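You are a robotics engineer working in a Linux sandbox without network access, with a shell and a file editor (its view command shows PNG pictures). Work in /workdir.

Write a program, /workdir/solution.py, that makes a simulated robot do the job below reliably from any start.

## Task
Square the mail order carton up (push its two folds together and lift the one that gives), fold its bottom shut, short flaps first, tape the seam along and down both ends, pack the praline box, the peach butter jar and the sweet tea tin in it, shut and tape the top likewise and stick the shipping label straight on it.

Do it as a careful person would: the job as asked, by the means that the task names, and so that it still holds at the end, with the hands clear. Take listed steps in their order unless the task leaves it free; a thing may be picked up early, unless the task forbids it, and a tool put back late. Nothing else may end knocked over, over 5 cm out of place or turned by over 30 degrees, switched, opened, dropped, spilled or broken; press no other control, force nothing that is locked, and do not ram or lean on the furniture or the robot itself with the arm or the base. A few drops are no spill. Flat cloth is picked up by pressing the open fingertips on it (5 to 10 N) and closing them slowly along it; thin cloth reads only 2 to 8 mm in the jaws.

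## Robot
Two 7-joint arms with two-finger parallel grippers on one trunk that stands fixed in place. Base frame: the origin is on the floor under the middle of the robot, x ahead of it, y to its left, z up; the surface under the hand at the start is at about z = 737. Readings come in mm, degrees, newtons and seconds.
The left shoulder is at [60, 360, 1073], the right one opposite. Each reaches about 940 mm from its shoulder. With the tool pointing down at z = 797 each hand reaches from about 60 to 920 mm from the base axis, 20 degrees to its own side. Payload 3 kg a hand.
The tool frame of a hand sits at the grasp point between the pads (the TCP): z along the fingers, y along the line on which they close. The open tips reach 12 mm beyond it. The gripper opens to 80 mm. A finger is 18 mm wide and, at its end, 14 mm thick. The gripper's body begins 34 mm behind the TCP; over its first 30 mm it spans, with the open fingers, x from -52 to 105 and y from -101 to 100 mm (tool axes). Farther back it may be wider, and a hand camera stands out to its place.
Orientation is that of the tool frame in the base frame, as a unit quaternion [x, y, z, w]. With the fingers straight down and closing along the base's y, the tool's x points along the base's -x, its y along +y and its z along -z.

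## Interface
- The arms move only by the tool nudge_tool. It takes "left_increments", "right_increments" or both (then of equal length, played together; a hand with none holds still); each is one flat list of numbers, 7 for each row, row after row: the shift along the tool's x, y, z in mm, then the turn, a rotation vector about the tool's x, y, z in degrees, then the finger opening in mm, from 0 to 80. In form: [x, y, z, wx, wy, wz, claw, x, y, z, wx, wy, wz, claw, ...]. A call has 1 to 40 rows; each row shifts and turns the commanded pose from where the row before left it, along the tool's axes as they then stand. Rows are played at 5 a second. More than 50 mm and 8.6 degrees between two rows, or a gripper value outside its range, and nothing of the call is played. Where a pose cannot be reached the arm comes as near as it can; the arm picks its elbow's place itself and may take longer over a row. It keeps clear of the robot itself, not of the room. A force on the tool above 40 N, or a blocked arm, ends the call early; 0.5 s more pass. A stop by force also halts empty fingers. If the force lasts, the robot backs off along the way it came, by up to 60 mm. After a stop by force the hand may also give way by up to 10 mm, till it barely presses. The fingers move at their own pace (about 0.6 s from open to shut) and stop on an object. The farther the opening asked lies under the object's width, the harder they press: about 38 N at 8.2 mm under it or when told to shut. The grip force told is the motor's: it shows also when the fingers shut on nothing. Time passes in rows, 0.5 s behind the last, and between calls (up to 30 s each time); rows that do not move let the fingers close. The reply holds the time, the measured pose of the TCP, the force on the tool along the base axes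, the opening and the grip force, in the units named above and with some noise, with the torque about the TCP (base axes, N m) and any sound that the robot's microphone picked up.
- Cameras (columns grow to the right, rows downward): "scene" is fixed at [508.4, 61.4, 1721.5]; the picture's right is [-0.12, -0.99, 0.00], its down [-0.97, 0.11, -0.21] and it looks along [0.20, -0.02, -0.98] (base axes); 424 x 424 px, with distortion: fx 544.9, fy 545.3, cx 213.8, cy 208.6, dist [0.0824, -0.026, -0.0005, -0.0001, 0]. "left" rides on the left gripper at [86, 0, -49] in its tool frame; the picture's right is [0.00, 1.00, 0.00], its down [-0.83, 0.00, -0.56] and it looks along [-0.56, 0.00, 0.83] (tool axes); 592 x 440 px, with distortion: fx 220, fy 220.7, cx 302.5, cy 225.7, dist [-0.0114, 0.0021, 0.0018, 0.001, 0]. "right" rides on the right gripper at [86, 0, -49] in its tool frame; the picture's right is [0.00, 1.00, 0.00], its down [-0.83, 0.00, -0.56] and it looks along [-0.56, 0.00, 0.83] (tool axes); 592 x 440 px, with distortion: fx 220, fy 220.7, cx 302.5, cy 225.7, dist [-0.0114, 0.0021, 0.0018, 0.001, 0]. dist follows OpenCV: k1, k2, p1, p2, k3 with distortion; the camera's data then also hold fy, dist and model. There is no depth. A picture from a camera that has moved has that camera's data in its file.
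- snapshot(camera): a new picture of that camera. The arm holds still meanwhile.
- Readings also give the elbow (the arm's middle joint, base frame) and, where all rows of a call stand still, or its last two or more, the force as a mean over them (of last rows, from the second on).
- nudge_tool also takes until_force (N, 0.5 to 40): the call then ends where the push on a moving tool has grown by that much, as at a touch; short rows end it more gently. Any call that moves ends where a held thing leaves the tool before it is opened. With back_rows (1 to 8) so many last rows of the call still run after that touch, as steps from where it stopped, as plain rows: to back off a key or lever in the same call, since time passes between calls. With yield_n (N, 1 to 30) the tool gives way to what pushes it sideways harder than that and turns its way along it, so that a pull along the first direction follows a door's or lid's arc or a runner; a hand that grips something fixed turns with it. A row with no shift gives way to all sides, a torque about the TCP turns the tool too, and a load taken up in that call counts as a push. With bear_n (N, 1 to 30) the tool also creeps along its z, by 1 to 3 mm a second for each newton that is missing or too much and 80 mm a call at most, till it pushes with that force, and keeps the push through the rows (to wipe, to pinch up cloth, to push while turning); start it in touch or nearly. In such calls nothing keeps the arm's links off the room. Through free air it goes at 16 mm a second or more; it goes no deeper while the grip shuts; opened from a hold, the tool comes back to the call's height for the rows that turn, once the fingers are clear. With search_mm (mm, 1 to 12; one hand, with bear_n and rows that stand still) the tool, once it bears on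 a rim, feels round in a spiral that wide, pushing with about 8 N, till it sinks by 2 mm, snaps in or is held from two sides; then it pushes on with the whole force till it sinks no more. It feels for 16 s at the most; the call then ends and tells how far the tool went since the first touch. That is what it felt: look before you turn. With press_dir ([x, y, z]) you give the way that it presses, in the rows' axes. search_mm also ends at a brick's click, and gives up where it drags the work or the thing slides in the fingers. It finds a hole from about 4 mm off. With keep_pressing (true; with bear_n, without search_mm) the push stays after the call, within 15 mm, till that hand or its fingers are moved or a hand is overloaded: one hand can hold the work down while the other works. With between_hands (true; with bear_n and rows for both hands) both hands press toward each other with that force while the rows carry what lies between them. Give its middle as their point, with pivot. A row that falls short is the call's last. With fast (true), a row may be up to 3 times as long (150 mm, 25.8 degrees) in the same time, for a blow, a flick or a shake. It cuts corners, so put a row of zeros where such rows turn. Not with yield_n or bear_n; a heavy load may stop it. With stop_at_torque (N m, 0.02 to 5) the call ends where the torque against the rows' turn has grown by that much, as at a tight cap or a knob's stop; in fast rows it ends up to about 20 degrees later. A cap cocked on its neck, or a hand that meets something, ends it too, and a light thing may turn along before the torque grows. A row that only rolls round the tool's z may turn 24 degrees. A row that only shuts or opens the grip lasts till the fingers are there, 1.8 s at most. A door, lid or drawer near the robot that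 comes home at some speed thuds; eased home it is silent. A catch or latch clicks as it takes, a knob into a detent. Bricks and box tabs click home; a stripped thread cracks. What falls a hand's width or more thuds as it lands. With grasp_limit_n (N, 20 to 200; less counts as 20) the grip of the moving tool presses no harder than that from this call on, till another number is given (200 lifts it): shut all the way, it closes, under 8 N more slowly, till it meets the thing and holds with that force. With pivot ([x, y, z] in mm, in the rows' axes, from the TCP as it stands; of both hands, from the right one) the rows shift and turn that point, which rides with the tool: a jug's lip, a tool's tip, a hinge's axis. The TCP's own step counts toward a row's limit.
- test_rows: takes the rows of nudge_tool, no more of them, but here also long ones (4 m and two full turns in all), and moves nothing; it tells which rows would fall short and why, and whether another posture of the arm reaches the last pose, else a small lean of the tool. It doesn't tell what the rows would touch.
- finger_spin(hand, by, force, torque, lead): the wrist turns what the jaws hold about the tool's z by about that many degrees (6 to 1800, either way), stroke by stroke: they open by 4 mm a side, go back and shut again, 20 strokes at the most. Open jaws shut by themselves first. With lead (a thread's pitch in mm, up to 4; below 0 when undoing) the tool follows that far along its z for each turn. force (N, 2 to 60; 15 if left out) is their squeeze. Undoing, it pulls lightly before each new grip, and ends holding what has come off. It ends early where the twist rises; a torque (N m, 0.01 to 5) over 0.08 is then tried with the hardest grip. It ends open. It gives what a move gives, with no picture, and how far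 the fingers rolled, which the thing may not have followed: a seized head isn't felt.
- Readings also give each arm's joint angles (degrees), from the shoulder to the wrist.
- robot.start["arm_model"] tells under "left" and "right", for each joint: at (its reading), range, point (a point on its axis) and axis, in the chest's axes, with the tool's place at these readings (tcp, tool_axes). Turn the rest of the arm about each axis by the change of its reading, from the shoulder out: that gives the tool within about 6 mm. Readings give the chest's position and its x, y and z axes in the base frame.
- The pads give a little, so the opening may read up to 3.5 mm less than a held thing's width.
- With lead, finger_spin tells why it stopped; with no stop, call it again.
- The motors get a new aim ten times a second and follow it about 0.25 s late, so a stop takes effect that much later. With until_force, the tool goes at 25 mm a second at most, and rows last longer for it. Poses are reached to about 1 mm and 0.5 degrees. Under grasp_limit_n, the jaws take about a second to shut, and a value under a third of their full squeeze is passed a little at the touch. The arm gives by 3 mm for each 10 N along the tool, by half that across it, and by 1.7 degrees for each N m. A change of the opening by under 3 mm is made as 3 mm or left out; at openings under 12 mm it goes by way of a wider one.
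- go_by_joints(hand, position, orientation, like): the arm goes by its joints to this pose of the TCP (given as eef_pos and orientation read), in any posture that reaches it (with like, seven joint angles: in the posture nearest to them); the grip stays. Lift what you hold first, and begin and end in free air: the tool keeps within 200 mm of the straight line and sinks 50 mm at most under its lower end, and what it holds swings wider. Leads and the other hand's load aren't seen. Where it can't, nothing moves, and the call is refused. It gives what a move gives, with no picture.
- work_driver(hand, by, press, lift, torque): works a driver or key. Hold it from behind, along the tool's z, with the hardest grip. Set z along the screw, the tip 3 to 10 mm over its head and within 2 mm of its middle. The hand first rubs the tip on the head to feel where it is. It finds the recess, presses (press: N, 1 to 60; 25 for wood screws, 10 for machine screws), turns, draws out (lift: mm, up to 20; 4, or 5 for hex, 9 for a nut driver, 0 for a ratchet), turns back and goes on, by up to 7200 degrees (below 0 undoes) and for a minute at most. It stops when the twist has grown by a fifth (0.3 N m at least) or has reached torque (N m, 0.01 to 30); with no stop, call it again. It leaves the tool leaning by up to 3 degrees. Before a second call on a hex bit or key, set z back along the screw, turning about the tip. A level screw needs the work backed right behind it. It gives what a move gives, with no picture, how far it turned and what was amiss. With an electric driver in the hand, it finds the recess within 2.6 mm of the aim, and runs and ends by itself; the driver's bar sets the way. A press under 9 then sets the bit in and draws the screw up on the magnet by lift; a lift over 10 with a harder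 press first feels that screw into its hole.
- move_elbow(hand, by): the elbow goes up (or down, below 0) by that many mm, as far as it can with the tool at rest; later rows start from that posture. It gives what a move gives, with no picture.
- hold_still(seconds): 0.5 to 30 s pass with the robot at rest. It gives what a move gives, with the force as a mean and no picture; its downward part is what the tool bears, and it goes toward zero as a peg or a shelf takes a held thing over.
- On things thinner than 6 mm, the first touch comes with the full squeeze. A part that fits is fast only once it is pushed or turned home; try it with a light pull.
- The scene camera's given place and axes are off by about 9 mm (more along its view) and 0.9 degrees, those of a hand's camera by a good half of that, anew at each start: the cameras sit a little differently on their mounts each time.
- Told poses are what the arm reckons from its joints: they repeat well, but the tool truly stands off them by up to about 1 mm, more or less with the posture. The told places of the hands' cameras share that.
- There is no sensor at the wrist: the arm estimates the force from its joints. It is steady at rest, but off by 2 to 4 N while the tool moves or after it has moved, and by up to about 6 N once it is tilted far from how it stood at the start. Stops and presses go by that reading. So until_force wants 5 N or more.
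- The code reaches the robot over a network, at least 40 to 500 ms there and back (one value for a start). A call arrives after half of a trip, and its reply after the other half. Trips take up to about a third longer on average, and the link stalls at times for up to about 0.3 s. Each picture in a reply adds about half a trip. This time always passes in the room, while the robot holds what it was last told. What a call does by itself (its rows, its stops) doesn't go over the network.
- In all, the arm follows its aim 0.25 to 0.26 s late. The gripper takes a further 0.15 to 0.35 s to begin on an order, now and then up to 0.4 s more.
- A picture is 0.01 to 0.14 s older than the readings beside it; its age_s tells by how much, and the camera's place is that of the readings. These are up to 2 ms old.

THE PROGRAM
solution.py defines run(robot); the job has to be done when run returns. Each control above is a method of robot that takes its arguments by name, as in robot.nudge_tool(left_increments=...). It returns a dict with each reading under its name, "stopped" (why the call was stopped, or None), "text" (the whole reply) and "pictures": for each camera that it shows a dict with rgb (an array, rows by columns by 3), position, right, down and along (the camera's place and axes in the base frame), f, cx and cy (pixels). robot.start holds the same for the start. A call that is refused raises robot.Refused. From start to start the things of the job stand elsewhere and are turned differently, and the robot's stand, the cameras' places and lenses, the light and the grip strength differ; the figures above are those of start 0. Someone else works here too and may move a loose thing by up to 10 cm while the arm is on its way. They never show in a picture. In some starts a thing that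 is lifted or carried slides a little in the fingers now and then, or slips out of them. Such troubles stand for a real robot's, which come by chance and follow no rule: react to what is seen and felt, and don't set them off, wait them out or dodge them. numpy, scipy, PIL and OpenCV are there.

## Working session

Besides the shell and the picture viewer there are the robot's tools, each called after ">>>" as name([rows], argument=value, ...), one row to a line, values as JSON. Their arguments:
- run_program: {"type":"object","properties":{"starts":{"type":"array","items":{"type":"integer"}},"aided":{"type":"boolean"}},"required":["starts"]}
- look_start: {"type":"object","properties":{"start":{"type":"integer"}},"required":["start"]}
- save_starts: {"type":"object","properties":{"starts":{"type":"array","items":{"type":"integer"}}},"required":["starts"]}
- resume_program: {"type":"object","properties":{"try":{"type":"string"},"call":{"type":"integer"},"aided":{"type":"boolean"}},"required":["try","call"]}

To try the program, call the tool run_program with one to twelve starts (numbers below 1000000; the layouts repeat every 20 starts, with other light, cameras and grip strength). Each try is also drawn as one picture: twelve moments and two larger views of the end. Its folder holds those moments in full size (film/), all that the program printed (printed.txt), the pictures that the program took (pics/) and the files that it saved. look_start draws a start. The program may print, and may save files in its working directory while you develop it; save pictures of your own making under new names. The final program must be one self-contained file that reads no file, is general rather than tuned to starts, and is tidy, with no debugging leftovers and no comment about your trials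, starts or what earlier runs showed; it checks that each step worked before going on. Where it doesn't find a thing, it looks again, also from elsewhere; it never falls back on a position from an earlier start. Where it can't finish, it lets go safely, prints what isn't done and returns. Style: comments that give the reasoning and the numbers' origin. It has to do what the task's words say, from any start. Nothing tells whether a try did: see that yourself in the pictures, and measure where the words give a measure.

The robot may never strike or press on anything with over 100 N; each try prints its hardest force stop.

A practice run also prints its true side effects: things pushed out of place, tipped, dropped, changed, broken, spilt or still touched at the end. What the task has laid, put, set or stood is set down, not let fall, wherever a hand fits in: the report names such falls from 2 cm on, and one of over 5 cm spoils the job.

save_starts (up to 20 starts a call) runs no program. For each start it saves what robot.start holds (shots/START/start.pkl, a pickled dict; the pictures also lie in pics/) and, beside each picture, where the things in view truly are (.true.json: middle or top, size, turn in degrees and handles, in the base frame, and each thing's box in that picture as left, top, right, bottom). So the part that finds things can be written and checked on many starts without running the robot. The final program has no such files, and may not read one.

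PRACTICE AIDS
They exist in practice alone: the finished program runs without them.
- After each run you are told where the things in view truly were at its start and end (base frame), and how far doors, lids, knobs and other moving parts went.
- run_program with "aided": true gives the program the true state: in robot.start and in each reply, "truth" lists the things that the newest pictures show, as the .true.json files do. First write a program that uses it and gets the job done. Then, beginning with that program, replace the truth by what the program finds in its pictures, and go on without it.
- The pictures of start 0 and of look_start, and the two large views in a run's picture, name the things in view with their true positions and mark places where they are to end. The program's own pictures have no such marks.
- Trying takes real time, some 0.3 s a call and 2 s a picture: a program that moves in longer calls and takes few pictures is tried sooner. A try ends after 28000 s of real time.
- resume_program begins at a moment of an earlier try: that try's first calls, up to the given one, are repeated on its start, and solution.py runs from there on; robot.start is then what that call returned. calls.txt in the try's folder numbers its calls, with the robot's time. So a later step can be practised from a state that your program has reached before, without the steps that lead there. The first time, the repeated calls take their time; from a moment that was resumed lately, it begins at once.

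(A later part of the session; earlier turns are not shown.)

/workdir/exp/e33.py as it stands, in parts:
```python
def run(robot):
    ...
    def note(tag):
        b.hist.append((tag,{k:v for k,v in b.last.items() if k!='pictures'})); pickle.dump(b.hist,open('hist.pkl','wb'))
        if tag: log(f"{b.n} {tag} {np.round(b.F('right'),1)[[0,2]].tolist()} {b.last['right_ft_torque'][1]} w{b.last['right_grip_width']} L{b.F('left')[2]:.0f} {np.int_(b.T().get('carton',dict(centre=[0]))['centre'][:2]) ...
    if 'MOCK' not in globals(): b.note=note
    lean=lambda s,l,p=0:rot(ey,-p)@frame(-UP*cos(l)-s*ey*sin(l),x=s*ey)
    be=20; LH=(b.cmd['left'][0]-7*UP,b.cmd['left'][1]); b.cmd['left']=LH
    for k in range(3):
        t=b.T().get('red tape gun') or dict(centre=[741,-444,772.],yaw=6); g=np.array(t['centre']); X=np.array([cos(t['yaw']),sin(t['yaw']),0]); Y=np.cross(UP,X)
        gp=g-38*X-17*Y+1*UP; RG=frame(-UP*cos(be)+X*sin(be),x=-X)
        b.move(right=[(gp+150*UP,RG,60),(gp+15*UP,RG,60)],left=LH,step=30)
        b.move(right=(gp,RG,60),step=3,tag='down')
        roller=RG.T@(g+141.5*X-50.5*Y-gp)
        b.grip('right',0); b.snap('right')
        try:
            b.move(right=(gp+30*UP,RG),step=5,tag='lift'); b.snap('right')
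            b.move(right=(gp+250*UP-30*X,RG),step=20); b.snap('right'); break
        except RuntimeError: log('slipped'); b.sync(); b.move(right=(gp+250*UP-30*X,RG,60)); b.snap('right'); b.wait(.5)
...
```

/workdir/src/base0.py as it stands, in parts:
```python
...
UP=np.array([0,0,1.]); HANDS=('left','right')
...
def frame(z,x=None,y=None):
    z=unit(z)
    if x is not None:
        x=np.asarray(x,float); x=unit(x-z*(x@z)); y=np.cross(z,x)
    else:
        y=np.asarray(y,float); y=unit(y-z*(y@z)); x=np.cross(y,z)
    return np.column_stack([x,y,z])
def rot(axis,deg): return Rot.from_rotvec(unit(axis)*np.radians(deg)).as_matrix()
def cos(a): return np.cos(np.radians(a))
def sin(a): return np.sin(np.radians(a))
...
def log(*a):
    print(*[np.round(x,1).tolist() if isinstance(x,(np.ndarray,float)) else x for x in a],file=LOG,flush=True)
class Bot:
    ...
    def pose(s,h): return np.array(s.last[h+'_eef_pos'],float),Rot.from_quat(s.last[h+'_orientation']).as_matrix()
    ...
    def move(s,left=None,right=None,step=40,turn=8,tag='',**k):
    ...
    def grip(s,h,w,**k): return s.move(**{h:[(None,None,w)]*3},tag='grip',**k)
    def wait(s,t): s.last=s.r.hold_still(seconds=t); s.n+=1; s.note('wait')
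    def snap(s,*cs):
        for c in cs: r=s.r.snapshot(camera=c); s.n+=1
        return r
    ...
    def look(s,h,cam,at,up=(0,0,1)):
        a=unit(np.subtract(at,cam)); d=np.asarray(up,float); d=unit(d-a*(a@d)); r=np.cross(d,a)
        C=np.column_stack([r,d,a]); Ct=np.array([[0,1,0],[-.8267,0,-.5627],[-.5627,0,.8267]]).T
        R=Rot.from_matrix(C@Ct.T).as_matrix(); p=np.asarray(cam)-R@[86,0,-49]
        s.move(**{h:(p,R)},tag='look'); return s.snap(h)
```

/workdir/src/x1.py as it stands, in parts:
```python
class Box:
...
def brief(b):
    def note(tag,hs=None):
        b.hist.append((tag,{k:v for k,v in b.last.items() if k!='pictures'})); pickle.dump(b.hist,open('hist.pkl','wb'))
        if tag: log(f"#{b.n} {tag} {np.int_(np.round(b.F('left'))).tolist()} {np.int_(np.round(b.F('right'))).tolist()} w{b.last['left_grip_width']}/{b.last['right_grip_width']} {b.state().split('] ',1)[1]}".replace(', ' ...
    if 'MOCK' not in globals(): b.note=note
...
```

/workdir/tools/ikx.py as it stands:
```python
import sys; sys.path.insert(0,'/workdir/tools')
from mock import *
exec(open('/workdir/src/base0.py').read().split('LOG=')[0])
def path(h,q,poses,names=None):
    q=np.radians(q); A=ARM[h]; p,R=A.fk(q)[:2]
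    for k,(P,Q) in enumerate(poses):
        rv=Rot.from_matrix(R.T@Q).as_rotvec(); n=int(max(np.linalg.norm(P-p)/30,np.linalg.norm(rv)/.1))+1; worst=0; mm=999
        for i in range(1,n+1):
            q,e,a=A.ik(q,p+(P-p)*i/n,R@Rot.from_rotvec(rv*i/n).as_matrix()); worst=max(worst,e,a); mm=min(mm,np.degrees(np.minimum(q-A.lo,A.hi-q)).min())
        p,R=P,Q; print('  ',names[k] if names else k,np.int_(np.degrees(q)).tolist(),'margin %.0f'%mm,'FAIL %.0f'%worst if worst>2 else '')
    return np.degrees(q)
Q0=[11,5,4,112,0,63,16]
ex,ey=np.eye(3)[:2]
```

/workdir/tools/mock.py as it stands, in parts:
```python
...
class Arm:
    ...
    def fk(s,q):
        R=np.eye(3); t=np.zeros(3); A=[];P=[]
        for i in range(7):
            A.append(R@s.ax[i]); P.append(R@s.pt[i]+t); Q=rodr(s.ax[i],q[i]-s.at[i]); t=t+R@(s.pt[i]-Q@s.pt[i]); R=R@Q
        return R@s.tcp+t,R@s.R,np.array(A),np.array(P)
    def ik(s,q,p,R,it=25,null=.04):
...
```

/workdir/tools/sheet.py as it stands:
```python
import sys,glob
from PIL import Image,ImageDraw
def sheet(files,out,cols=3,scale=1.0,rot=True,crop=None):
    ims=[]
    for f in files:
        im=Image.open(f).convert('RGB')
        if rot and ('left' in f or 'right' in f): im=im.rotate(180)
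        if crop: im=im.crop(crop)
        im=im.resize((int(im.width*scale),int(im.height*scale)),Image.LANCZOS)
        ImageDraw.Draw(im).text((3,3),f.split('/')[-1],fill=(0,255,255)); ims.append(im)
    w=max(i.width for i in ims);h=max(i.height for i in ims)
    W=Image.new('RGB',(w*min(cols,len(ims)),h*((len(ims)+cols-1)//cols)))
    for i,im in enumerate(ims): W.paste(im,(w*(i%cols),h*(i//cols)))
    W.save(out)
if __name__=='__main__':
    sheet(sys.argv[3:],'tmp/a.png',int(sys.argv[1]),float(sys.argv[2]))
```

```bash
cd /workdir && ls runs/041_start1/pics | grep png | tr '\n' ' '; python - <<'E'
from PIL import Image
import glob
F=sorted(glob.glob('runs/041_start1/pics/*t.png'))[-6:]+sorted(glob.glob('runs/041_start1/film/*'))[-2:]
print(F)
W=Image.new('RGB',(1280,640))
for i,f in enumerate(F):
    im=Image.open(f).convert('RGB')
    if i<6: im=im.crop((202,0,402,200)) if 'left' in f else im.crop((76,0,516,440))
    W.paste(im.resize((320,320),Image.LANCZOS).point(lambda v:255*(v/255)**.7),(320*(i%4),320*(i//4)))
W.save('tmp/a.png')
E
```

```text
357_scene.png 358_scene.png 362_right.png 364_right.png 366_right.png 368_left.png 380_left.png ['runs/041_start1/pics/362_right.png', 'runs/041_start1/pics/364_right.png', 'runs/041_start1/pics/366_right.png', 'runs/041_start1/pics/368_left.png', 'runs/041_start1/pics/380_left.png', 'runs/041_start1/film/10_645s.png', 'runs/041_start1/film/11_645s.png']
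```

View /workdir/tmp/a.png

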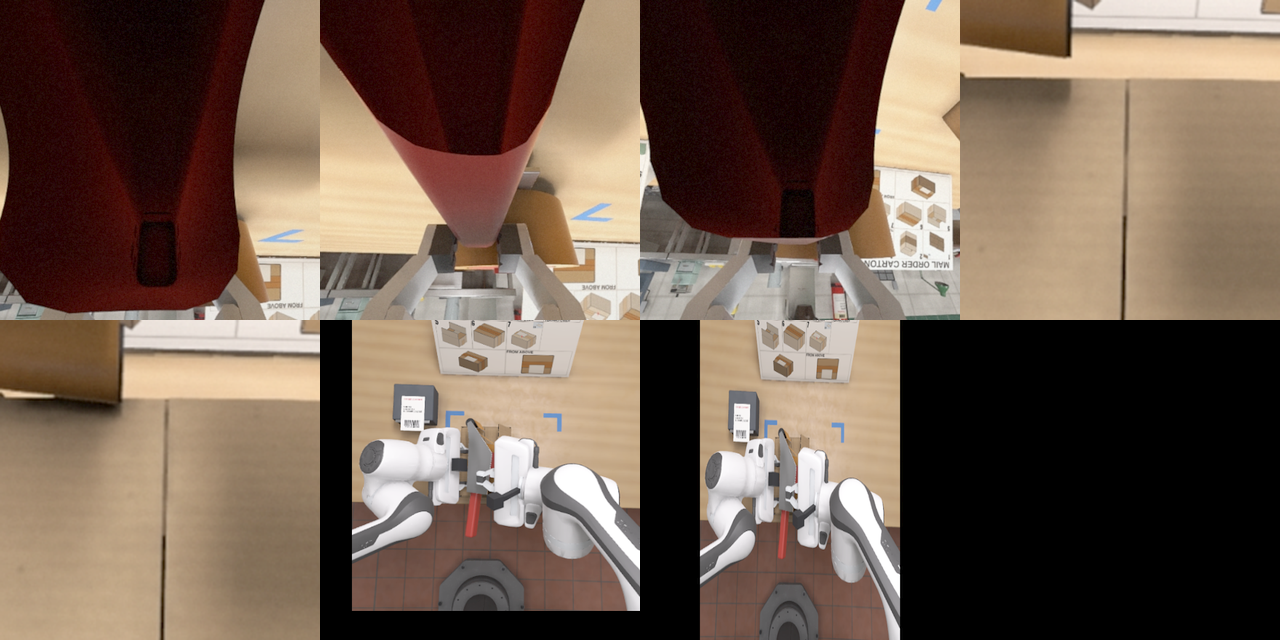

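```bash
cd /workdir && for r in 028 029 030; do echo $r; cut -c1-110 runs/${r}_start1/log.txt | sed 's/, /,/g' | head -24; done; grep -n "G(B" exp/e23.py | cut -c1-170
```

```text
028
#1 a t320.5 l: e[0.9,0.1,8.7] F[-3,2,22] w80.0 r: e[0.1,0.2,0.1] F[-1,-2,0] w22.4 wall 90/90 b[90 90 90 90] t[
#2 corner t322.4 l: e[0.9,0.1,8.7] F[-3,2,22] w80.0 r: e[-1.1,0.3,1.2] F[-3,-4,4] w22.4 wall 90/90 b[90 90 90 
#3 z-20 t324.1 l: e[3.5,1.2,8.5] F[2,3,20] w80.0 r: e[-4.8,1.6,5.3] F[-22,-5,22] w23.0 wall 90/90 b[90 90 90 9
#4 z-35 t325.6 l: e[5.7,1.8,8.9] F[-2,1,6] w80.0 r: e[-5.5,1.8,10.3] F[-1,-5,-6] w22.7 wall 90/90 b[90 90 90 9
029
#1 a t320.5 l: e[1.0,0.3,8.6] F[-4,2,22] w80.0 r: e[-0.5,0.2,-0.3] F[-1,-2,-2] w22.1 wall 90/90 b[90 90 90 90]
#2 corner t324.0 l: e[1.0,0.3,8.6] F[-3,2,22] w80.0 r: e[0.6,0.9,-1.6] F[-2,-4,-4] w22.1 wall 90/90 b[90 90 90
#3 z-13 t325.1 l: e[1.0,0.3,8.6] F[-3,1,22] w80.0 r: e[-1.2,0.7,-1.7] F[-5,-2,-5] w22.1 wall 90/90 b[90 90 90 
#4 z-35 t327.0 l: e[1.1,0.3,8.6] F[-3,2,22] w80.0 r: e[-0.3,0.7,-0.9] F[-3,-2,-4] w22.1 wall 90/90 b[90 90 90 
#5 z-55 t328.7 l: e[1.1,0.3,8.6] F[-4,2,23] w80.0 r: e[0.1,0.0,-1.5] F[-4,-4,-5] w22.4 wall 90/90 b[90 90 90 9
#6 z-70 t330.2 l: e[1.1,0.3,8.6] F[-4,2,23] w80.0 r: e[-0.1,0.8,-1.8] F[-3,-3,-5] w22.4 wall 90/90 b[90 90 90 
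[-28.0,-18.9,58.8,158.2,134.3,57.6,-199.8]
#7 a45 t331.7 l: e[1.1,0.3,8.6] F[-4,2,23] w80.0 r: e[-0.2,0.6,-1.6] F[-4,-4,-6] w22.4 wall 90/90 b[90 90 90 9
#8 a50 t333.0 l: e[2.4,0.7,8.4] F[0,1,22] w80.0 r: e[-3.8,1.1,-0.6] F[-14,-3,-1] w22.4 wall 90/90 b[90 90 90 9
#9 a55 t334.4 l: e[3.1,1.0,8.7] F[2,1,21] w80.0 r: e[-4.3,1.6,1.7] F[-20,-2,6] w23.7 wall 90/90 b[90 90 90 90]
#10 a60 t335.6 l: e[3.1,1.1,8.7] F[2,1,21] w80.0 r: e[-4.7,1.8,3.4] F[-19,-4,11] w25.0 wall 90/90 b[90 90 90 9
#11 a65 t337.0 l: e[3.1,1.3,8.7] F[3,1,20] w80.0 r: e[-4.5,1.6,5.4] F[-22,-4,19] w25.6 wall 90/90 b[90 90 90 9
#12 away t338.9 l: e[3.1,0.9,8.7] F[1,1,22] w80.0 r: e[0.2,-0.0,-1.5] F[-2,-3,-3] w23.7 wall 90/90 b[90 90 90 
#13 away t341.0 l: e[3.1,0.7,8.7] F[1,0,22] w80.0 r: e[-0.4,0.4,-1.4] F[0,-2,-4] w22.1 wall 90/90 b[90 90 90 9
#14 away t344.4 l: e[0.7,0.2,-1.5] F[-1,2,1] w80.0 r: e[-0.5,0.7,-0.8] F[0,-4,-6] w22.1 wall 90/90 b[90 90 90 
#16 look t347.2 l: e[0.8,0.3,-1.6] F[1,-2,0] w80.0 r: e[-0.5,0.8,-0.9] F[-2,-3,-6] w22.1 wall 90/90 b[90 90 90
#18  t352.7 l: e[0.8,0.9,-1.3] F[0,0,0] w80.0 r: e[-0.5,0.7,-0.9] F[0,-4,-5] w22.1 wall 90/90 b[90 90 90 90] t
#20  t354.9 l: e[-0.6,-0.8,-0.8] F[1,0,0] w80.0 r: e[-0.5,0.5,-1.0] F[0,-3,-5] w22.1 wall 90/90 b[90 90 90 90]
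030
1 grip [-1.6,-3.1,-4.4] 0.4 22.1 22.1 [473.0,-65.0,1033.0] [128.9,56.9,-184.8] 
2 grip [-1.5,-2.8,-4.8] 0.4 22.1 21.9 [473.0,-65.0,1033.0] [128.9,56.9,-184.8] 
3 free [0.6,-3.7,-4.1] 0.5 22.1 22.1 [455.0,-65.0,1009.0] [140.2,60.8,-199.7] 
4 d12 [-2.6,-3.3,-8.5] 0.3 22.1 22.2 [458.0,-65.0,1008.0] [139.7,60.8,-199.9] 
5 d10 [-5.1,-3.8,-6.4] 0.4 22.1 21.8 [460.0,-65.0,1008.0] [139.2,60.6,-199.4] 
6 d8 [-7.0,-3.9,-5.9] 0.6 22.4 21.9 [462.0,-65.0,1007.0] [139.0,60.6,-199.8] rip
7 d6 [-5.8,-2.9,-6.1] 0.5 22.4 21.9 [463.0,-64.0,1006.0] [138.7,60.6,-199.9] 
8 d4 [-6.8,-4.3,-5.4] 0.6 23.0 21.8 [466.0,-65.0,1006.0] [138.1,60.7,-199.9] 
9 z-30 [-6.1,-3.5,-4.4] 0.6 23.0 22.0 [466.0,-65.0,998.0] [138.9,61.0,-202.0] 
10 z-40 [-4.9,-4.4,-4.5] 0.8 23.0 21.9 [466.0,-65.0,987.0] [140.1,61.2,-204.8] rip
11 z-50 [-5.3,-4.6,-4.5] 0.7 23.0 21.9 [466.0,-65.0,977.0] [140.6,61.4,-207.5] 
12 a38 [-1.8,-3.5,-7.3] 0.3 22.7 22.0 [478.0,-66.0,991.0] [132.8,58.2,-194.5] 
13 a45 [-2.9,-3.1,-6.8] 0.2 22.7 22.2 [495.0,-66.0,1000.0] [124.3,55.7,-183.7] 
14 a50 [-5.2,-4.1,-5.2] 0.4 22.7 21.9 [506.0,-67.0,1005.0] [117.9,54.8,-175.9] snap
15 away [0.6,-4.6,-5.2] 0.3 22.7 22.3 [485.0,-66.0,1005.0] [120.1,56.1,-174.6] 
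16 away [-0.5,-2.8,-5.5] 0.3 22.7 22.5 [455.0,-65.0,1005.0] [122.7,57.3,-172.3] 
17 up [-0.4,-2.9,-8.1] 0.2 22.4 22.0 [456.0,-65.0,1096.0] [111.1,58.5,-154.7] 
18 away [-1.8,-2.0,-4.0] 0.3 22.4 21.3 [509.0,-317.0,1116.0] [75.6,82.3,-165.0] 
19 look [-0.9,-4.1,-7.5] 0.2 22.4 22.5 [509.0,-317.0,1116.0] [75.7,82.2,-165.1] 
12:    b.cmd['left']=S(-9); b.cmd['right']=G(B(-95,0,T+6),50)
13:    b.move(right=G(B(-98,0,T+9),38),turn=2,tag='a')
14:    b.move(right=[G(B(-W-10,0,T+9),38),G(B(-W-15,0,T),38),G(B(-W-14,0,T-10),38)],step=3,tag='corner')
15:    for z in(-13,-35,-55,-70): b.move(right=G(B(-W-9,0,T+z),38),step=4,tag=f'z{z}')
18:        b.move(right=G(B(-W-9-max(0,26*cos(116-a)-12),0,T-70),a),turn=2,tag=f'a{a}')
20:    b.move(right=G(B(-W-30,0,T-70),a),step=3,tag='away')
21:    b.move(right=G(B(-W-60,0,T-60),a),step=5,tag='away')
22:    b.move(right=[G(B(-W-60,0,T+40),a),G(B(-W,-250,T+60),a)],left=S(100),tag='away')
```

```bash
cd /workdir && cat > tmp/man.py <<'E'
exec(open('/workdir/tools/ikx.py').read())
def manifold(h,q,p,R):
    A=ARM[h]; lo,hi=A.lo.copy(),A.hi.copy(); A.lo=lo-[0,0,0,0,1,0,1.5]; A.hi=hi+[0,0,0,0,1,0,1.5]
    q=A.ik(np.radians(q),p,R,200,null=0)[0]; out=[]
    for sg in(1,-1):
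        qq=q.copy(); last=None
        for i in range(36):
            x,Q,Ax,P=A.fk(qq); n=np.linalg.svd(np.vstack([np.cross(Ax,x-P).T/300,Ax.T]))[2][-1]
            n=n*sg if last is None else n*np.sign(n@last); last=n
            qq=A.ik(qq+.07*n,p,R,null=0)[0]
            if i%6==2: out.append((sg*i,np.int_(np.degrees(qq)).tolist(),np.int_(A.fk(qq)[3][3]).tolist()))
    A.lo,A.hi=lo,hi
    for o in sorted(out): print('  ',o[1],o[2])
if __name__=='__main__':
    roller=np.array([154.3, 34.3, 92.7]); be=30
    def G(q,a):
        Xg=ex*cos(a)-UP*sin(a); R=frame(ey*cos(be)+Xg*sin(be),x=Xg); return (q-R@roller,R)
    for y,z in((-70,743+124),(100,743+55)):
        print(y,z); manifold('right',[-28.0,-18.9,58.8,158.2,134.3,57.6,-199.8],*G(np.array([670-112,y,z]),15))
E
python tmp/man.py
```

```text
-70 867
   [56, -5, -28, 165, 144, 65, -248] [114, -347, 1394]
   [40, -5, -11, 166, 145, 65, -246] [109, -339, 1395]
   [23, -5, 5, 166, 145, 66, -245] [105, -331, 1395]
   [6, -5, 23, 166, 146, 67, -244] [99, -322, 1394]
   [-9, -6, 40, 166, 146, 68, -242] [92, -311, 1394]
   [-25, -9, 57, 167, 148, 70, -240] [80, -292, 1391]
   [-39, -17, 73, 167, 151, 75, -233] [52, -251, 1381]
   [-44, -31, 85, 169, 158, 81, -222] [2, -189, 1345]
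   [-44, -47, 92, 170, 167, 86, -209] [-50, -137, 1284]
   [-41, -62, 99, 170, 177, 88, -195] [-99, -108, 1206]
   [-38, -77, 107, 170, 187, 87, -182] [-137, -104, 1119]
   [-32, -91, 114, 169, 197, 84, -168] [-163, -126, 1029]
100 798
   [-21, 52, 62, 140, 158, 53, -294] [341, -392, 1235]
   [-21, 52, 62, 140, 158, 53, -294] [341, -392, 1235]
   [-21, 52, 62, 140, 158, 53, -294] [341, -392, 1235]
   [-21, 52, 62, 140, 158, 53, -294] [341, -392, 1235]
   [-21, 52, 62, 140, 158, 53, -294] [341, -392, 1235]
   [-14, 42, 57, 141, 159, 57, -285] [316, -353, 1275]
   [0, 31, 46, 142, 162, 61, -274] [275, -302, 1311]
   [15, 25, 32, 142, 165, 64, -265] [238, -264, 1329]
   [32, 21, 17, 143, 167, 65, -259] [208, -237, 1336]
   [49, 20, 1, 143, 169, 67, -254] [181, -214, 1338]
   [66, 21, -14, 143, 171, 68, -249] [154, -193, 1337]
   [83, 24, -29, 143, 173, 68, -243] [121, -170, 1331]
```

```bash
cd /workdir && cat > exp/e34.py <<'E'
def run(robot):
    b=Bot(robot); brief(b); b.g['left']=52
    def gun(c='scene'):
        for c in(c,'right'):
            r=b.snap(c)
            for t in r['truth']:
                if 'gun' in t['name']: return t
    t=dict(centre=[741,-444,772.],yaw=6)
    for sg,be,x,z in((-1,20,-38,1),(-1,20,-38,1),(-1,15,-30,-6),(-1,12,-38,1),(-1,0,-30,-4),(1,30,-38,3),(-1,20,-38,1)):
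        g=np.array(t['centre']); X=np.array([cos(t['yaw']),sin(t['yaw']),0]); Y=np.cross(UP,X)
        gp=g+x*X-17*Y+z*UP; RG=frame(-UP*cos(be)+X*sin(be),x=sg*X)
        b.move(right=[(gp+150*UP,frame(-UP,x=-Y),40),(gp+150*UP,RG,40),(gp+15*UP,RG,40)],step=30)
        b.move(right=(gp,RG,40),step=3); f=b.F('right')[2]
        b.move(right=[(None,None,0)]*3); o=[]
        for h,w in((30,0),(30,3),(100,0),(100,3)):
            b.wait(w) if w else b.move(right=(gp+h*UP,RG),step=5 if h<50 else 20); u=gun(); o+=[(u['centre'][2]-772-h,u['tilt'])]
        log(sg,be,x,z,'F',f,o,b.last['right_ft_torque'],b.last['right_grip_width'],b.last['right_grip_force'])
        b.move(right=(gp+20*UP,RG),step=15); b.move(right=(gp,RG),step=3); b.move(right=[(None,None,40)]*3+[(gp+150*UP,RG)]); t=gun('right')
E
cat src/base0.py src/x1.py exp/e34.py > solution.py
```

```text
(no output)
```

>>> resume_program(try="038_start1", call=292, aided=true)

```text
start 1: the program ran to its end; ended at 798 s after 105 calls; force stops 0; side effects: mo carton back top is still touched; mo carton front top is still touched; picture: runs/042_start1/film.png
truly, at the start (base frame, mm): mail order carton middle [709.0, -55.0, 744.0], turned -94.0 degrees; praline box middle [729.0, 164.0, 763.0], turned -61.0 degrees; mail order carton inside top [665.0, -52.0, 816.0], turned -94.0 degrees; peach butter jar middle [605.0, -369.0, 776.0], turned -84.0 degrees; sweet tea tin middle [617.0, 191.0, 776.0], turned -99.0 degrees; shipping label middle [832.0, 143.0, 818.0], turned -94.0 degrees; mail order carton back bottom flap middle [615.0, -189.0, 753.0], turned to 0.0 degrees (shut 90.0, open 0.0); mail order carton front bottom flap middle [623.0, -50.0, 744.0], turned to 0.0 degrees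 (shut 90.0, open 0.0); mail order carton back wall middle [701.0, -195.0, 753.0], turned to 178.0 degrees (shut 90.0, open 0.0); label feeder middle [863.0, 141.0, 780.0], turned -94.0 degrees; mail order carton left bottom flap middle [629.0, -20.0, 751.0], turned to 0.0 degrees (shut 90.0, open 0.0); mail order carton left wall middle [711.0, -25.0, 751.0], turned to 2.0 degrees (shut 90.0, open 0.0); mail order carton left top flap middle [794.0, -30.0, 751.0], turned to 0.0 degrees (shut 90.0, open 0.0); mail order carton back top flap middle [787.0, -200.0, 753.0], turned to 0.0 degrees (shut 90.0, open 0.0)
truly, at the end (base frame, mm): mail order carton middle [672.0, -142.0, 795.0], turned 177.0 degrees; praline box middle [712.0, -72.0, 770.0], turned 177.0 degrees; mail order carton inside top [676.0, -70.0, 750.0], turned 177.0 degrees; shipping label middle [832.0, 143.0, 818.0], turned -94.0 degrees; mail order carton right top flap middle [610.0, -67.0, 842.0], turned to 90.0 degrees (shut 90.0, open 0.0); mail order carton right wall middle [574.0, -65.0, 795.0], turned to 89.7 degrees (shut 90.0, open 0.0); mail order carton back top flap middle [677.0, -34.0, 845.0], turned to 90.3 degrees (shut 90.0, open 0.0); mail order carton front top flap middle [674.0, -106.0, 845.0], turned to 90.3 degrees (shut 90.0, open 0.0); mail order carton back wall middle [679.0, 2.0, 795.0], turned to 90.3 degrees (shut 90.0, open 0.0); mail order carton left top flap middle [742.0, -74.0, 842.0], turned to 90.0 degrees (shut 90.0, open 0.0); red tape gun middle [744.0, -455.0, 772.0], turned 6.0 degrees; mail order carton left wall middle [777.0, -75.0, 795.0], turned to 89.7 degrees (shut 90.0, open 0.0); label feeder middle [863.0, 141.0, 780.0], turned -94.0 degrees
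truly, parts that move: mail order carton back bottom flap turns from 90 (shut) to 0 (open) degrees: 0 at the start, 0 to 0 on the way, 0 at the end; mail order carton front bottom flap turns from 90 (shut) to 0 (open) degrees: 0 at the start, 0 to 90 on the way, 90 at the end; mail order carton back wall turns from 90 (shut) to 0 (open) degrees: 178 at the start, 90.3 to 178 on the way, 90.3 at the end; mail order carton left bottom flap turns from 90 (shut) to 0 (open) degrees: 0 at the start, 0 to 0 on the way, 0 at the end; mail order carton left wall turns from 90 (shut) to 0 (open) degrees: 2 at the start, 2 to 89.7 on the way, 89.7 at the end; mail order carton left top flap turns from 90 (shut) to 0 (open) degrees: 0 at the start, 0 to 90 on the way, 90 at the end; mail order carton back top flap turns from 90 (shut) to 0 (open) degrees: 0 at the start, 0 to 90.3 on the way, 90.3 at the end; mail order carton right top flap turns from 90 (shut) to 0 (open) degrees: 90 at the start, 90 to 90 on the way, 90 at the end
```

```bash
cd /workdir && grep -v wait runs/042_start1/log.txt
```

```text
-1 20 -38 1 F 2.2 [(-1.0, 1), (0.0, 1), (-1.0, 1), (-1.0, 1)] [0.39, 0.05, -0.2] 22.1 22.0
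-1 20 -38 1 F 2.9 [(-1.0, 1), (-1.0, 1), (-1.0, 1), (-1.0, 1)] [0.29, 0.08, -0.17] 22.1 21.6
-1 15 -30 -6 F -1.6 [(-1.0, 0), (-1.0, 0), (-1.0, 0), (-1.0, 0)] [0.38, 0.07, -0.38] 22.1 21.8
-1 12 -38 1 F 1.5 [(-1.0, 1), (-2.0, 2), (-7.0, 7), (-6.0, 7)] [0.33, 0.32, -0.1] 22.1 21.5
-1 0 -30 -4 F -1.2 [(0.0, 0), (0.0, 0), (0.0, 0), (0.0, 0)] [0.33, 0.34, -0.32] 22.1 22.2
1 30 -38 3 F 3.9 [(0.0, 1), (-1.0, 1), (-1.0, 1), (-1.0, 1)] [0.26, 0.27, -0.3] 22.1 21.8
-1 20 -38 1 F 2.6 [(-1.0, 1), (-1.0, 1), (-1.0, 1), (-1.0, 1)] [0.23, 0.06, -0.26] 22.1 21.7
```

```bash
cd /workdir && sed -i 's/be=20;/be=15;/; s/gp=g-38\*X-17\*Y+1\*UP/gp=g-30*X-17*Y-6*UP/; s/RG,60)/RG,44)/g' exp/e33.py; cat src/base0.py src/x1.py exp/e33.py > solution.py;  python tools/mock.py 038_start1 292
```

```text
mock done 108
```

>>> resume_program(try="038_start1", call=292, aided=true)

```text
start 1: the program crashed; ended at 639 s after 25 calls; force stops 1, the hardest at 48 N; side effects: mo gun is still touched; picture: runs/043_start1/film.png
truly, at the start (base frame, mm): mail order carton middle [709.0, -55.0, 744.0], turned -94.0 degrees; praline box middle [729.0, 164.0, 763.0], turned -61.0 degrees; mail order carton inside top [665.0, -52.0, 816.0], turned -94.0 degrees; peach butter jar middle [605.0, -369.0, 776.0], turned -84.0 degrees; sweet tea tin middle [617.0, 191.0, 776.0], turned -99.0 degrees; shipping label middle [832.0, 143.0, 818.0], turned -94.0 degrees; mail order carton back bottom flap middle [615.0, -189.0, 753.0], turned to 0.0 degrees (shut 90.0, open 0.0); mail order carton front bottom flap middle [623.0, -50.0, 744.0], turned to 0.0 degrees (shut 90.0, open 0.0); mail order carton back wall middle [701.0, -195.0, 753.0], turned to 178.0 degrees (shut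 90.0, open 0.0); label feeder middle [863.0, 141.0, 780.0], turned -94.0 degrees; mail order carton left bottom flap middle [629.0, -20.0, 751.0], turned to 0.0 degrees (shut 90.0, open 0.0); mail order carton left wall middle [711.0, -25.0, 751.0], turned to 2.0 degrees (shut 90.0, open 0.0); mail order carton left top flap middle [794.0, -30.0, 751.0], turned to 0.0 degrees (shut 90.0, open 0.0); mail order carton back top flap middle [787.0, -200.0, 753.0], turned to 0.0 degrees (shut 90.0, open 0.0)
truly, at the end (base frame, mm): mail order carton middle [672.0, -142.0, 795.0], turned 177.0 degrees; praline box middle [712.0, -72.0, 770.0], turned 177.0 degrees; mail order carton inside top [676.0, -70.0, 750.0], turned 177.0 degrees; shipping label middle [832.0, 143.0, 818.0], turned -94.0 degrees; red tape gun middle [710.0, -63.0, 1011.0], turned -5.0 degrees; mail order carton right top flap middle [610.0, -67.0, 842.0], turned to 90.0 degrees (shut 90.0, open 0.0); mail order carton right wall middle [574.0, -65.0, 795.0], turned to 89.7 degrees (shut 90.0, open 0.0); mail order carton back top flap middle [677.0, -34.0, 845.0], turned to 90.3 degrees (shut 90.0, open 0.0); mail order carton front top flap middle [674.0, -106.0, 845.0], turned to 90.3 degrees (shut 90.0, open 0.0); mail order carton back wall middle [679.0, 2.0, 795.0], turned to 90.3 degrees (shut 90.0, open 0.0); mail order carton left top flap middle [742.0, -74.0, 842.0], turned to 90.0 degrees (shut 90.0, open 0.0); label feeder middle [863.0, 141.0, 780.0], turned -94.0 degrees; carton leaflet middle [1063.0, -147.0, 875.0], turned -94.0 degrees
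truly, parts that move: mail order carton back bottom flap turns from 90 (shut) to 0 (open) degrees: 0 at the start, 0 to 0 on the way, 0 at the end; mail order carton front bottom flap turns from 90 (shut) to 0 (open) degrees: 0 at the start, 0 to 90 on the way, 90 at the end; mail order carton back wall turns from 90 (shut) to 0 (open) degrees: 178 at the start, 90.3 to 178 on the way, 90.3 at the end; mail order carton left bottom flap turns from 90 (shut) to 0 (open) degrees: 0 at the start, 0 to 0 on the way, 0 at the end; mail order carton left wall turns from 90 (shut) to 0 (open) degrees: 2 at the start, 2 to 89.7 on the way, 89.7 at the end; mail order carton left top flap turns from 90 (shut) to 0 (open) degrees: 0 at the start, 0 to 90 on the way, 90 at the end; mail order carton back top flap turns from 90 (shut) to 0 (open) degrees: 0 at the start, 0 to 90.3 on the way, 90.3 at the end; mail order carton right top flap turns from 90 (shut) to 0 (open) degrees: 90 at the start, 90 to 90 on the way, 90 at the end
Traceback (most recent call last):
  File "solution.py", line 134, in run
    p,R=b.cmd['left']; b.move(left=[(p+40*UP,R),(B(-80,90,T+70),frame(-UP+.4*ex-.5*ey,x=ey),80),S(40),S(8)],step=25)
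                       ~~~~~~^^^^^^^^^^^^^^^^^^^^^^^^^^^^^^^^^^^^^^^^^^^^^^^^^^^^^^^^^^^^^^^^^^^^^^^^^^^^^^^^^^^^^^^
  File "solution.py", line 62, in move
    if s.last['stopped'] and 'until_force' not in k: raise RuntimeError(s.last['stopped'])
                                                     ^^^^^^^^^^^^^^^^^^^^^^^^^^^^^^^^^^^^^
RuntimeError: stopped in row 9 (left hand): the force on the tool passed its limit at 48 N (the readings are from after the stop) (hand on the other arm); the commanded pose is now the measured one
```

```bash
cd /workdir && cat runs/043_start1/log.txt; tail -1 runs/043_start1/calls.txt
```

```text
3 down [-1.5,-1.2] -0.19 w43.8 L16 [672,-142] 
4 grip [-0.6,0.1] -0.01 w22.1 L16 [672,-142] 
6 lift [-1.6,-5.3] 0.09 w22.1 L16 [672,-142] 
[-19.9, 41.2, 41.0, 90.9, 65.5, 51.3, 46.4]
13 d20 [-1.3,-6.2] 0.23 w22.1 L16 [672,-142] 
14 d16 [-0.9,-6.5] 0.19 w22.1 L17 [672,-142] 
15 d13 [0.1,-6.1] 0.23 w22.1 L17 [672,-142] 
16 d10 [0.2,-5.7] 0.25 w22.1 L16 [672,-142] 
17 d8 [3.5,-7.2] -0.11 w22.1 L17 [672,-142] 
18 d6 [5.2,-5.7] -0.2 w22.1 L17 [672,-142] 
19 z-30 [2.2,-6.2] -0.29 w22.1 L16 [672,-142] 
20 z-2 [2.1,-6.8] -0.34 w22.1 L17 [672,-142] 
21 corner [2.2,0.9] -0.25 w22.1 L16 [672,-142] rip
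23 x60 [3.7,3.2] 0.04 w22.4 L16 [672,-142] rip
24 x17 [0.8,4.5] -0.13 w22.4 L16 [672,-142] rip, rip
317 639.3 s nudge_tool
```

```bash
cd /workdir && cat > exp/e35.py <<'E'
def run(robot):
    b=Bot(robot); B=Box(b,743.); B.c[:2]=676,-70; B.ex=ex=np.array([cos(-3),sin(-3),0]); B.ey=ey=np.cross(UP,ex); H=103; b.g['left']=52
    T=H+1.75; W=103.75
    def note(tag):
        b.hist.append((tag,{k:v for k,v in b.last.items() if k!='pictures'})); pickle.dump(b.hist,open('hist.pkl','wb'))
        if tag: log(f"{b.n} {tag} {np.round(b.F('right'),1)[[0,2]].tolist()} {b.last['right_ft_torque'][1]} r{np.degrees(Rot.from_matrix(b.pose('right')[1]@b.cmd['right'][1].T).as_rotvec())[1]:.1f} w{b.last['right_grip_width']} L{b.F('left')[2]:.0f}".replace(', ',','),b.last.get('heard') or '')
    if 'MOCK' not in globals(): b.note=note
    lean=lambda s,l,p=0:rot(ey,-p)@frame(-UP*cos(l)-s*ey*sin(l),x=s*ey)
    be=15; b.cmd['left']=(b.cmd['left'][0]-7*UP,b.cmd['left'][1])
    g=np.array([741,-444,772.]); X=np.array([cos(6),sin(6),0]); Y=np.cross(UP,X)
    gp=g-30*X-17*Y-6*UP; RG=frame(-UP*cos(be)+X*sin(be),x=-X); roller=RG.T@(g+141.5*X-50.5*Y-gp)
    def G(x,z,a,y=0):
        Xg=ex*cos(a)-UP*sin(a); R=frame(ey*cos(be)+Xg*sin(be),x=-Xg); return (B(x,y,T+z)-R@roller,R)
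    b.cmd['right']=G(W+6,-50,75)
    heard=lambda w:w in str(b.last.get('heard'))
    for d in(4,2,0,-2):
        b.move(right=G(W+d,-50,75),step=3,tag=f'd{d}')
        if heard('rip'): break
    for z in(-45,-40,-35,-30,-25,-20,-15,-10,-5): b.move(right=G(W+d,z,75),step=3,tag=f'z{z}')
    b.move(right=[G(W+10,-2,75),G(W+12,6,75),G(W+8,14,75),G(W-6,14,75),G(W-6,9,75)],step=3,tag='corner'); b.snap('left')
    for x in(90,80,70,60,50,40): b.move(right=G(x,8,75),step=5,tag=f'x{x}')
    b.snap('scene','left')
E
cat src/base0.py src/x1.py exp/e35.py > solution.py
```

```text
(no output)
```

>>> resume_program(try="043_start1", call=310, aided=true)

```text
start 1: the program ran to its end; ended at 650 s after 23 calls; force stops 0; side effects: mo carton back top is still touched; mo carton front top is still touched; mo gun is still touched; picture: runs/044_start1/film.png
truly, at the start (base frame, mm): mail order carton middle [709.0, -55.0, 744.0], turned -94.0 degrees; praline box middle [729.0, 164.0, 763.0], turned -61.0 degrees; mail order carton inside top [665.0, -52.0, 816.0], turned -94.0 degrees; peach butter jar middle [605.0, -369.0, 776.0], turned -84.0 degrees; sweet tea tin middle [617.0, 191.0, 776.0], turned -99.0 degrees; shipping label middle [832.0, 143.0, 818.0], turned -94.0 degrees; mail order carton back bottom flap middle [615.0, -189.0, 753.0], turned to 0.0 degrees (shut 90.0, open 0.0); mail order carton front bottom flap middle [623.0, -50.0, 744.0], turned to 0.0 degrees (shut 90.0, open 0.0); mail order carton back wall middle [701.0, -195.0, 753.0], turned to 178.0 degrees (shut 90.0, open 0.0); label feeder middle [863.0, 141.0, 780.0], turned -94.0 degrees; mail order carton left bottom flap middle [629.0, -20.0, 751.0],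 turned to 0.0 degrees (shut 90.0, open 0.0); mail order carton left wall middle [711.0, -25.0, 751.0], turned to 2.0 degrees (shut 90.0, open 0.0); mail order carton left top flap middle [794.0, -30.0, 751.0], turned to 0.0 degrees (shut 90.0, open 0.0); mail order carton back top flap middle [787.0, -200.0, 753.0], turned to 0.0 degrees (shut 90.0, open 0.0)
truly, at the end (base frame, mm): mail order carton middle [672.0, -142.0, 795.0], turned 177.0 degrees; praline box middle [712.0, -72.0, 770.0], turned 177.0 degrees; mail order carton inside top [676.0, -70.0, 750.0], turned 177.0 degrees; shipping label middle [832.0, 143.0, 818.0], turned -94.0 degrees; mail order carton right top flap middle [610.0, -67.0, 842.0], turned to 90.0 degrees (shut 90.0, open 0.0); red tape gun middle [733.0, -71.0, 1009.0], turned -3.0 degrees; mail order carton right wall middle [574.0, -65.0, 795.0], turned to 89.7 degrees (shut 90.0, open 0.0); mail order carton back top flap middle [677.0, -34.0, 845.0], turned to 90.3 degrees (shut 90.0, open 0.0); mail order carton front top flap middle [674.0, -106.0, 845.0], turned to 90.3 degrees (shut 90.0, open 0.0); mail order carton back wall middle [679.0, 2.0, 795.0], turned to 90.3 degrees (shut 90.0, open 0.0); mail order carton left top flap middle [742.0, -74.0, 842.0], turned to 90.0 degrees (shut 90.0, open 0.0); label feeder middle [863.0, 141.0, 780.0], turned -94.0 degrees; carton leaflet middle [1063.0, -147.0, 875.0], turned -94.0 degrees
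truly, parts that move: mail order carton back bottom flap turns from 90 (shut) to 0 (open) degrees: 0 at the start, 0 to 0 on the way, 0 at the end; mail order carton front bottom flap turns from 90 (shut) to 0 (open) degrees: 0 at the start, 0 to 0 on the way, 0 at the end; mail order carton back wall turns from 90 (shut) to 0 (open) degrees: 178 at the start, 90.3 to 178 on the way, 90.3 at the end; mail order carton left bottom flap turns from 90 (shut) to 0 (open) degrees: 0 at the start, 0 to 0 on the way, 0 at the end; mail order carton left wall turns from 90 (shut) to 0 (open) degrees: 2 at the start, 2 to 89.7 on the way, 89.7 at the end; mail order carton left top flap turns from 90 (shut) to 0 (open) degrees: 0 at the start, 0 to 90 on the way, 90 at the end; mail order carton back top flap turns from 90 (shut) to 0 (open) degrees: 0 at the start, 0 to 90.3 on the way, 90.3 at the end; mail order carton right top flap turns from 90 (shut) to 0 (open) degrees: 90 at the start, 90 to 90 on the way, 90 at the end
```

```bash
cd /workdir && cat runs/044_start1/log.txt; tail -1 runs/044_start1/calls.txt
```

```text
1 d4 [5.3,-5.0] -0.4 r-1.4 w22.1 L17 
2 d2 [6.5,-4.3] -0.46 r-1.5 w22.4 L17 
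3 d0 [6.9,-5.6] -0.36 r-1.5 w22.7 L16 
4 d-2 [6.1,-6.1] -0.51 r-1.4 w22.7 L17 
5 z-45 [4.2,-7.3] -0.41 r-1.3 w22.7 L17 
6 z-40 [2.8,-8.2] -0.31 r-1.0 w22.7 L17 
7 z-35 [2.3,-7.9] -0.35 r-1.1 w22.7 L17 
8 z-30 [2.1,-6.7] -0.33 r-1.3 w22.7 L17 
9 z-25 [2.1,-8.0] -0.21 r-1.1 w22.7 L17 
10 z-20 [1.6,-7.4] -0.18 r-1.0 w22.7 L17 
11 z-15 [3.2,-7.6] -0.35 r-1.1 w22.7 L17 
12 z-10 [2.4,-8.2] -0.26 r-1.1 w22.7 L17 rip
13 z-5 [3.2,-7.4] -0.44 r-1.1 w22.7 L17 
14 corner [1.7,1.4] -0.41 r-1.1 w22.1 L16 rip
16 x90 [3.6,2.9] -0.48 r-1.7 w22.7 L16 
17 x80 [4.7,0.3] -0.56 r-1.7 w23.7 L17 
18 x70 [1.2,1.5] -0.29 r-1.1 w24.0 L16 
19 x60 [0.6,3.5] -0.27 r-1.1 w24.0 L16 
20 x50 [1.6,3.2] -0.26 r-1.3 w24.0 L17 rip
21 x40 [2.9,5.9] -0.46 r-1.6 w24.0 L17 rip
333 650.2 s snapshot
```

```bash
cd /workdir && python - <<'E'
s=open('exp/e35.py').read()
s=s[:s.index("    for d in(4,2")]+'''    b.move(right=[G(W+20,-50,75),G(W+16,-50,86)],step=4,turn=3,tag='free')
    for d in(10,8,6,4):
        b.move(right=G(W+d,-50,86),step=3,tag=f'd{d}')
        if heard('rip'): break
    for z in(-42,-34,-22,-5): b.move(right=G(W+d,z,86),step=3,tag=f'z{z}')
    b.move(right=[G(W+10,-2,86),G(W+12,6,88),G(W+8,14,90),G(W-6,14,94),G(W-6,9,94)],step=3,tag='corner'); b.snap('left')
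    for x in(60,17): b.move(right=G(x,8,94),step=5,tag=f'x{x}')
    RS=lean(1,35); S=lambda dz:(B(-20,58,T+dz)-RS@[8.7,0,12],RS,80)
    p,R=b.cmd['left']; b.move(left=[(p+40*UP,R),(p+70*UP+120*ey,R),(B(-70,130,T+70),frame(-UP+.4*ex-.5*ey,x=ey),80),S(40),S(8)],step=25)
    b.move(left=S(-9),step=3,tag='hold')
    b.move(right=G(-40,8,94),step=5,turn=2,tag='x')
    b.move(right=G(-98,8,94),step=5,turn=2,tag='x')
    b.move(right=[G(-W-16*sin(t),16*cos(t),94-t*.95) for t in(0,15,30,45,60,75,90)]+[G(-W-18,-15,6)],step=10,turn=4,tag='corner'); log(b.last['right_joint angles'])
    for d in(12,10,8): b.move(right=G(-W-d,-15,6),step=3,tag=f'd{d}')
    for z in(-32,-42,-52): b.move(right=G(-W-8,z,6),step=4,tag=f'z{z}')
    for a in(30,38,45,50,55,60,65):
        b.move(right=G(-W-9-max(0,26*cos(116-a)-12),-52,a),turn=2,tag=f'a{a}')
        if heard('snap'): break
    b.move(right=G(-W-50,-50,a),step=4,tag='away')
    b.move(right=[G(-W-50,60,a),G(-W,80,a,-250)],left=S(100),tag='away')
    b.move(right=[(gp+200*UP,RG),(gp+20*UP,RG)],turn=6)
    b.move(right=(gp,RG),step=3,tag='back'); b.grip('right',44)
    b.move(right=[(gp+150*UP,RG),(B(-80,-250,280),frame(-UP,x=-ey))])
    b.look('left',B(-260,60,T+90),B(-80,0,T-40)); b.move(left=(B(-50,250,280),frame(-UP,x=ey))); b.snap('scene')
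    b.move(left=(B(110,150,260),frame(-UP+.1*ex,x=ex+.6*ey))); b.snap('left'); b.move(left=(B(-50,250,280),frame(-UP,x=ey))); b.snap('scene')
'''
open('exp/e36.py','w').write(s)
E
cat src/base0.py src/x1.py exp/e36.py > solution.py; python tools/mock.py 043_start1 310
```

```text
mock done 89
```

>>> resume_program(try="043_start1", call=310, aided=true)

```text
start 1: the program ran to its end; ended at 717 s after 45 calls; force stops 0; side effects: none; picture: runs/045_start1/film.png
truly, at the start (base frame, mm): mail order carton middle [709.0, -55.0, 744.0], turned -94.0 degrees; praline box middle [729.0, 164.0, 763.0], turned -61.0 degrees; mail order carton inside top [665.0, -52.0, 816.0], turned -94.0 degrees; peach butter jar middle [605.0, -369.0, 776.0], turned -84.0 degrees; sweet tea tin middle [617.0, 191.0, 776.0], turned -99.0 degrees; shipping label middle [832.0, 143.0, 818.0], turned -94.0 degrees; mail order carton back bottom flap middle [615.0, -189.0, 753.0], turned to 0.0 degrees (shut 90.0, open 0.0); mail order carton front bottom flap middle [623.0, -50.0, 744.0], turned to 0.0 degrees (shut 90.0, open 0.0); mail order carton back wall middle [701.0, -195.0, 753.0], turned to 178.0 degrees (shut 90.0, open 0.0); label feeder middle [863.0, 141.0, 780.0], turned -94.0 degrees; mail order carton left bottom flap middle [629.0, -20.0, 751.0], turned to 0.0 degrees (shut 90.0, open 0.0); mail order carton left wall middle [711.0, -25.0, 751.0], turned to 2.0 degrees (shut 90.0, open 0.0); mail order carton left top flap middle [794.0, -30.0, 751.0], turned to 0.0 degrees (shut 90.0, open 0.0); mail order carton back top flap middle [787.0, -200.0, 753.0], turned to 0.0 degrees (shut 90.0, open 0.0)
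truly, at the end (base frame, mm): mail order carton middle [674.0, -142.0, 795.0], turned 177.0 degrees; shipping label middle [832.0, 143.0, 818.0], turned -94.0 degrees; mail order carton back top flap middle [678.0, -34.0, 845.0], turned to 90.3 degrees (shut 90.0, open 0.0); mail order carton front top flap middle [675.0, -106.0, 845.0], turned to 90.3 degrees (shut 90.0, open 0.0); mail order carton back wall middle [680.0, 2.0, 795.0], turned to 90.3 degrees (shut 90.0, open 0.0); mail order carton right top flap middle [611.0, -67.0, 842.0], turned to 90.0 degrees (shut 90.0, open 0.0); mail order carton left top flap middle [743.0, -74.0, 842.0], turned to 90.0 degrees (shut 90.0, open 0.0); label feeder middle [863.0, 141.0, 780.0], turned -94.0 degrees; red tape gun middle [743.0, -445.0, 772.0], turned 6.0 degrees; mail order carton right wall middle [575.0, -65.0, 795.0], turned to 89.7 degrees (shut 90.0, open 0.0); mail order carton left wall middle [779.0, -75.0, 795.0], turned to 89.7 degrees (shut 90.0, open 0.0)
truly, parts that move: mail order carton back bottom flap turns from 90 (shut) to 0 (open) degrees: 0 at the start, 0 to 0 on the way, 0 at the end; mail order carton front bottom flap turns from 90 (shut) to 0 (open) degrees: 0 at the start, 0 to 0 on the way, 0 at the end; mail order carton back wall turns from 90 (shut) to 0 (open) degrees: 178 at the start, 90.3 to 178 on the way, 90.3 at the end; mail order carton left bottom flap turns from 90 (shut) to 0 (open) degrees: 0 at the start, 0 to 0 on the way, 0 at the end; mail order carton left wall turns from 90 (shut) to 0 (open) degrees: 2 at the start, 2 to 89.7 on the way, 89.7 at the end; mail order carton left top flap turns from 90 (shut) to 0 (open) degrees: 0 at the start, 0 to 90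 on the way, 90 at the end; mail order carton back top flap turns from 90 (shut) to 0 (open) degrees: 0 at the start, 0 to 90.3 on the way, 90.3 at the end; mail order carton right top flap turns from 90 (shut) to 0 (open) degrees: 90 at the start, 90 to 90 on the way, 90 at the end
```

```bash
cd /workdir && cat runs/045_start1/log.txt; tail -1 runs/045_start1/calls.txt; python tools/sheet.py 3 0.8 $(ls runs/045_start1/pics/*.png | tail -4 | head -3)
```

```text
1 free [-1.1,-4.6] 0.18 r-0.3 w22.1 L17 
2 d10 [1.2,-6.2] 0.26 r-0.4 w22.1 L17 
3 d8 [3.0,-5.7] -0.13 r-0.7 w22.1 L17 
4 d6 [3.3,-5.8] -0.35 r-1.0 w22.1 L17 
5 d4 [3.6,-6.8] -0.44 r-1.1 w22.1 L17 rip
6 z-42 [4.0,-7.2] -0.39 r-1.0 w22.1 L17 
7 z-34 [2.5,-7.4] -0.53 r-1.1 w22.1 L17 
8 z-22 [3.4,-8.3] -0.45 r-0.9 w22.1 L17 
9 z-5 [3.6,-7.4] -0.4 r-1.0 w22.1 L17 
10 corner [0.8,2.2] 0.23 r-0.3 w22.1 L17 snap, rip
12 x60 [1.3,5.5] 0.59 r0.1 w22.1 L17 rip
13 x17 [2.0,4.1] 0.53 r0.0 w22.1 L17 rip
15 hold [1.4,3.5] 0.49 r0.1 w22.1 L21 
16 x [2.9,6.3] 0.51 r0.1 w22.1 L21 rip, rip
17 x [0.9,5.5] 0.7 r0.3 w22.1 L21 rip, rip
18 corner [-0.3,-5.3] 0.44 r0.1 w22.1 L21 
[-26.1, 25.2, 45.6, 156.5, 125.1, 70.7, -90.0]
19 d12 [-6.6,-5.9] 0.58 r0.4 w22.1 L21 rip
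20 d10 [-10.4,-6.0] 0.64 r0.5 w22.1 L21 
21 d8 [-11.4,-6.3] 0.72 r0.5 w22.1 L20 
22 z-32 [-7.7,-3.4] 0.81 r0.5 w22.1 L20 rip
23 z-42 [-9.9,-3.2] 0.73 r0.6 w22.1 L20 rip
24 z-52 [-9.6,-3.5] 0.77 r0.6 w22.1 L20 snap, rip
25 a30 [-1.8,-8.1] 0.45 r-0.3 w22.7 L20 
26 a38 [-3.1,-7.8] 0.26 r-0.3 w22.7 L20 
27 a45 [-2.2,-7.2] 0.34 r-0.4 w22.7 L20 
28 a50 [-3.6,-8.7] 0.37 r-0.2 w22.7 L20 
29 a55 [-2.3,-5.0] 0.28 r-0.2 w22.7 L22 
30 a60 [-5.0,-3.7] 0.67 r0.2 w22.7 L19 
31 a65 [-10.8,-0.9] 0.63 r0.8 w22.7 L20 
32 away [0.8,-6.9] 0.36 r-0.1 w22.4 L20 
33 away [-1.4,-6.0] 0.42 r0.0 w22.1 L-0 snap
35 back [-1.3,-0.8] -0.16 r-0.7 w22.1 L0 
36 grip [-1.2,0.0] 0.13 r-0.1 w44.2 L0 
38 look [0.6,0.1] 0.13 r0.0 w44.2 L-0 
355 716.3 s snapshot
```

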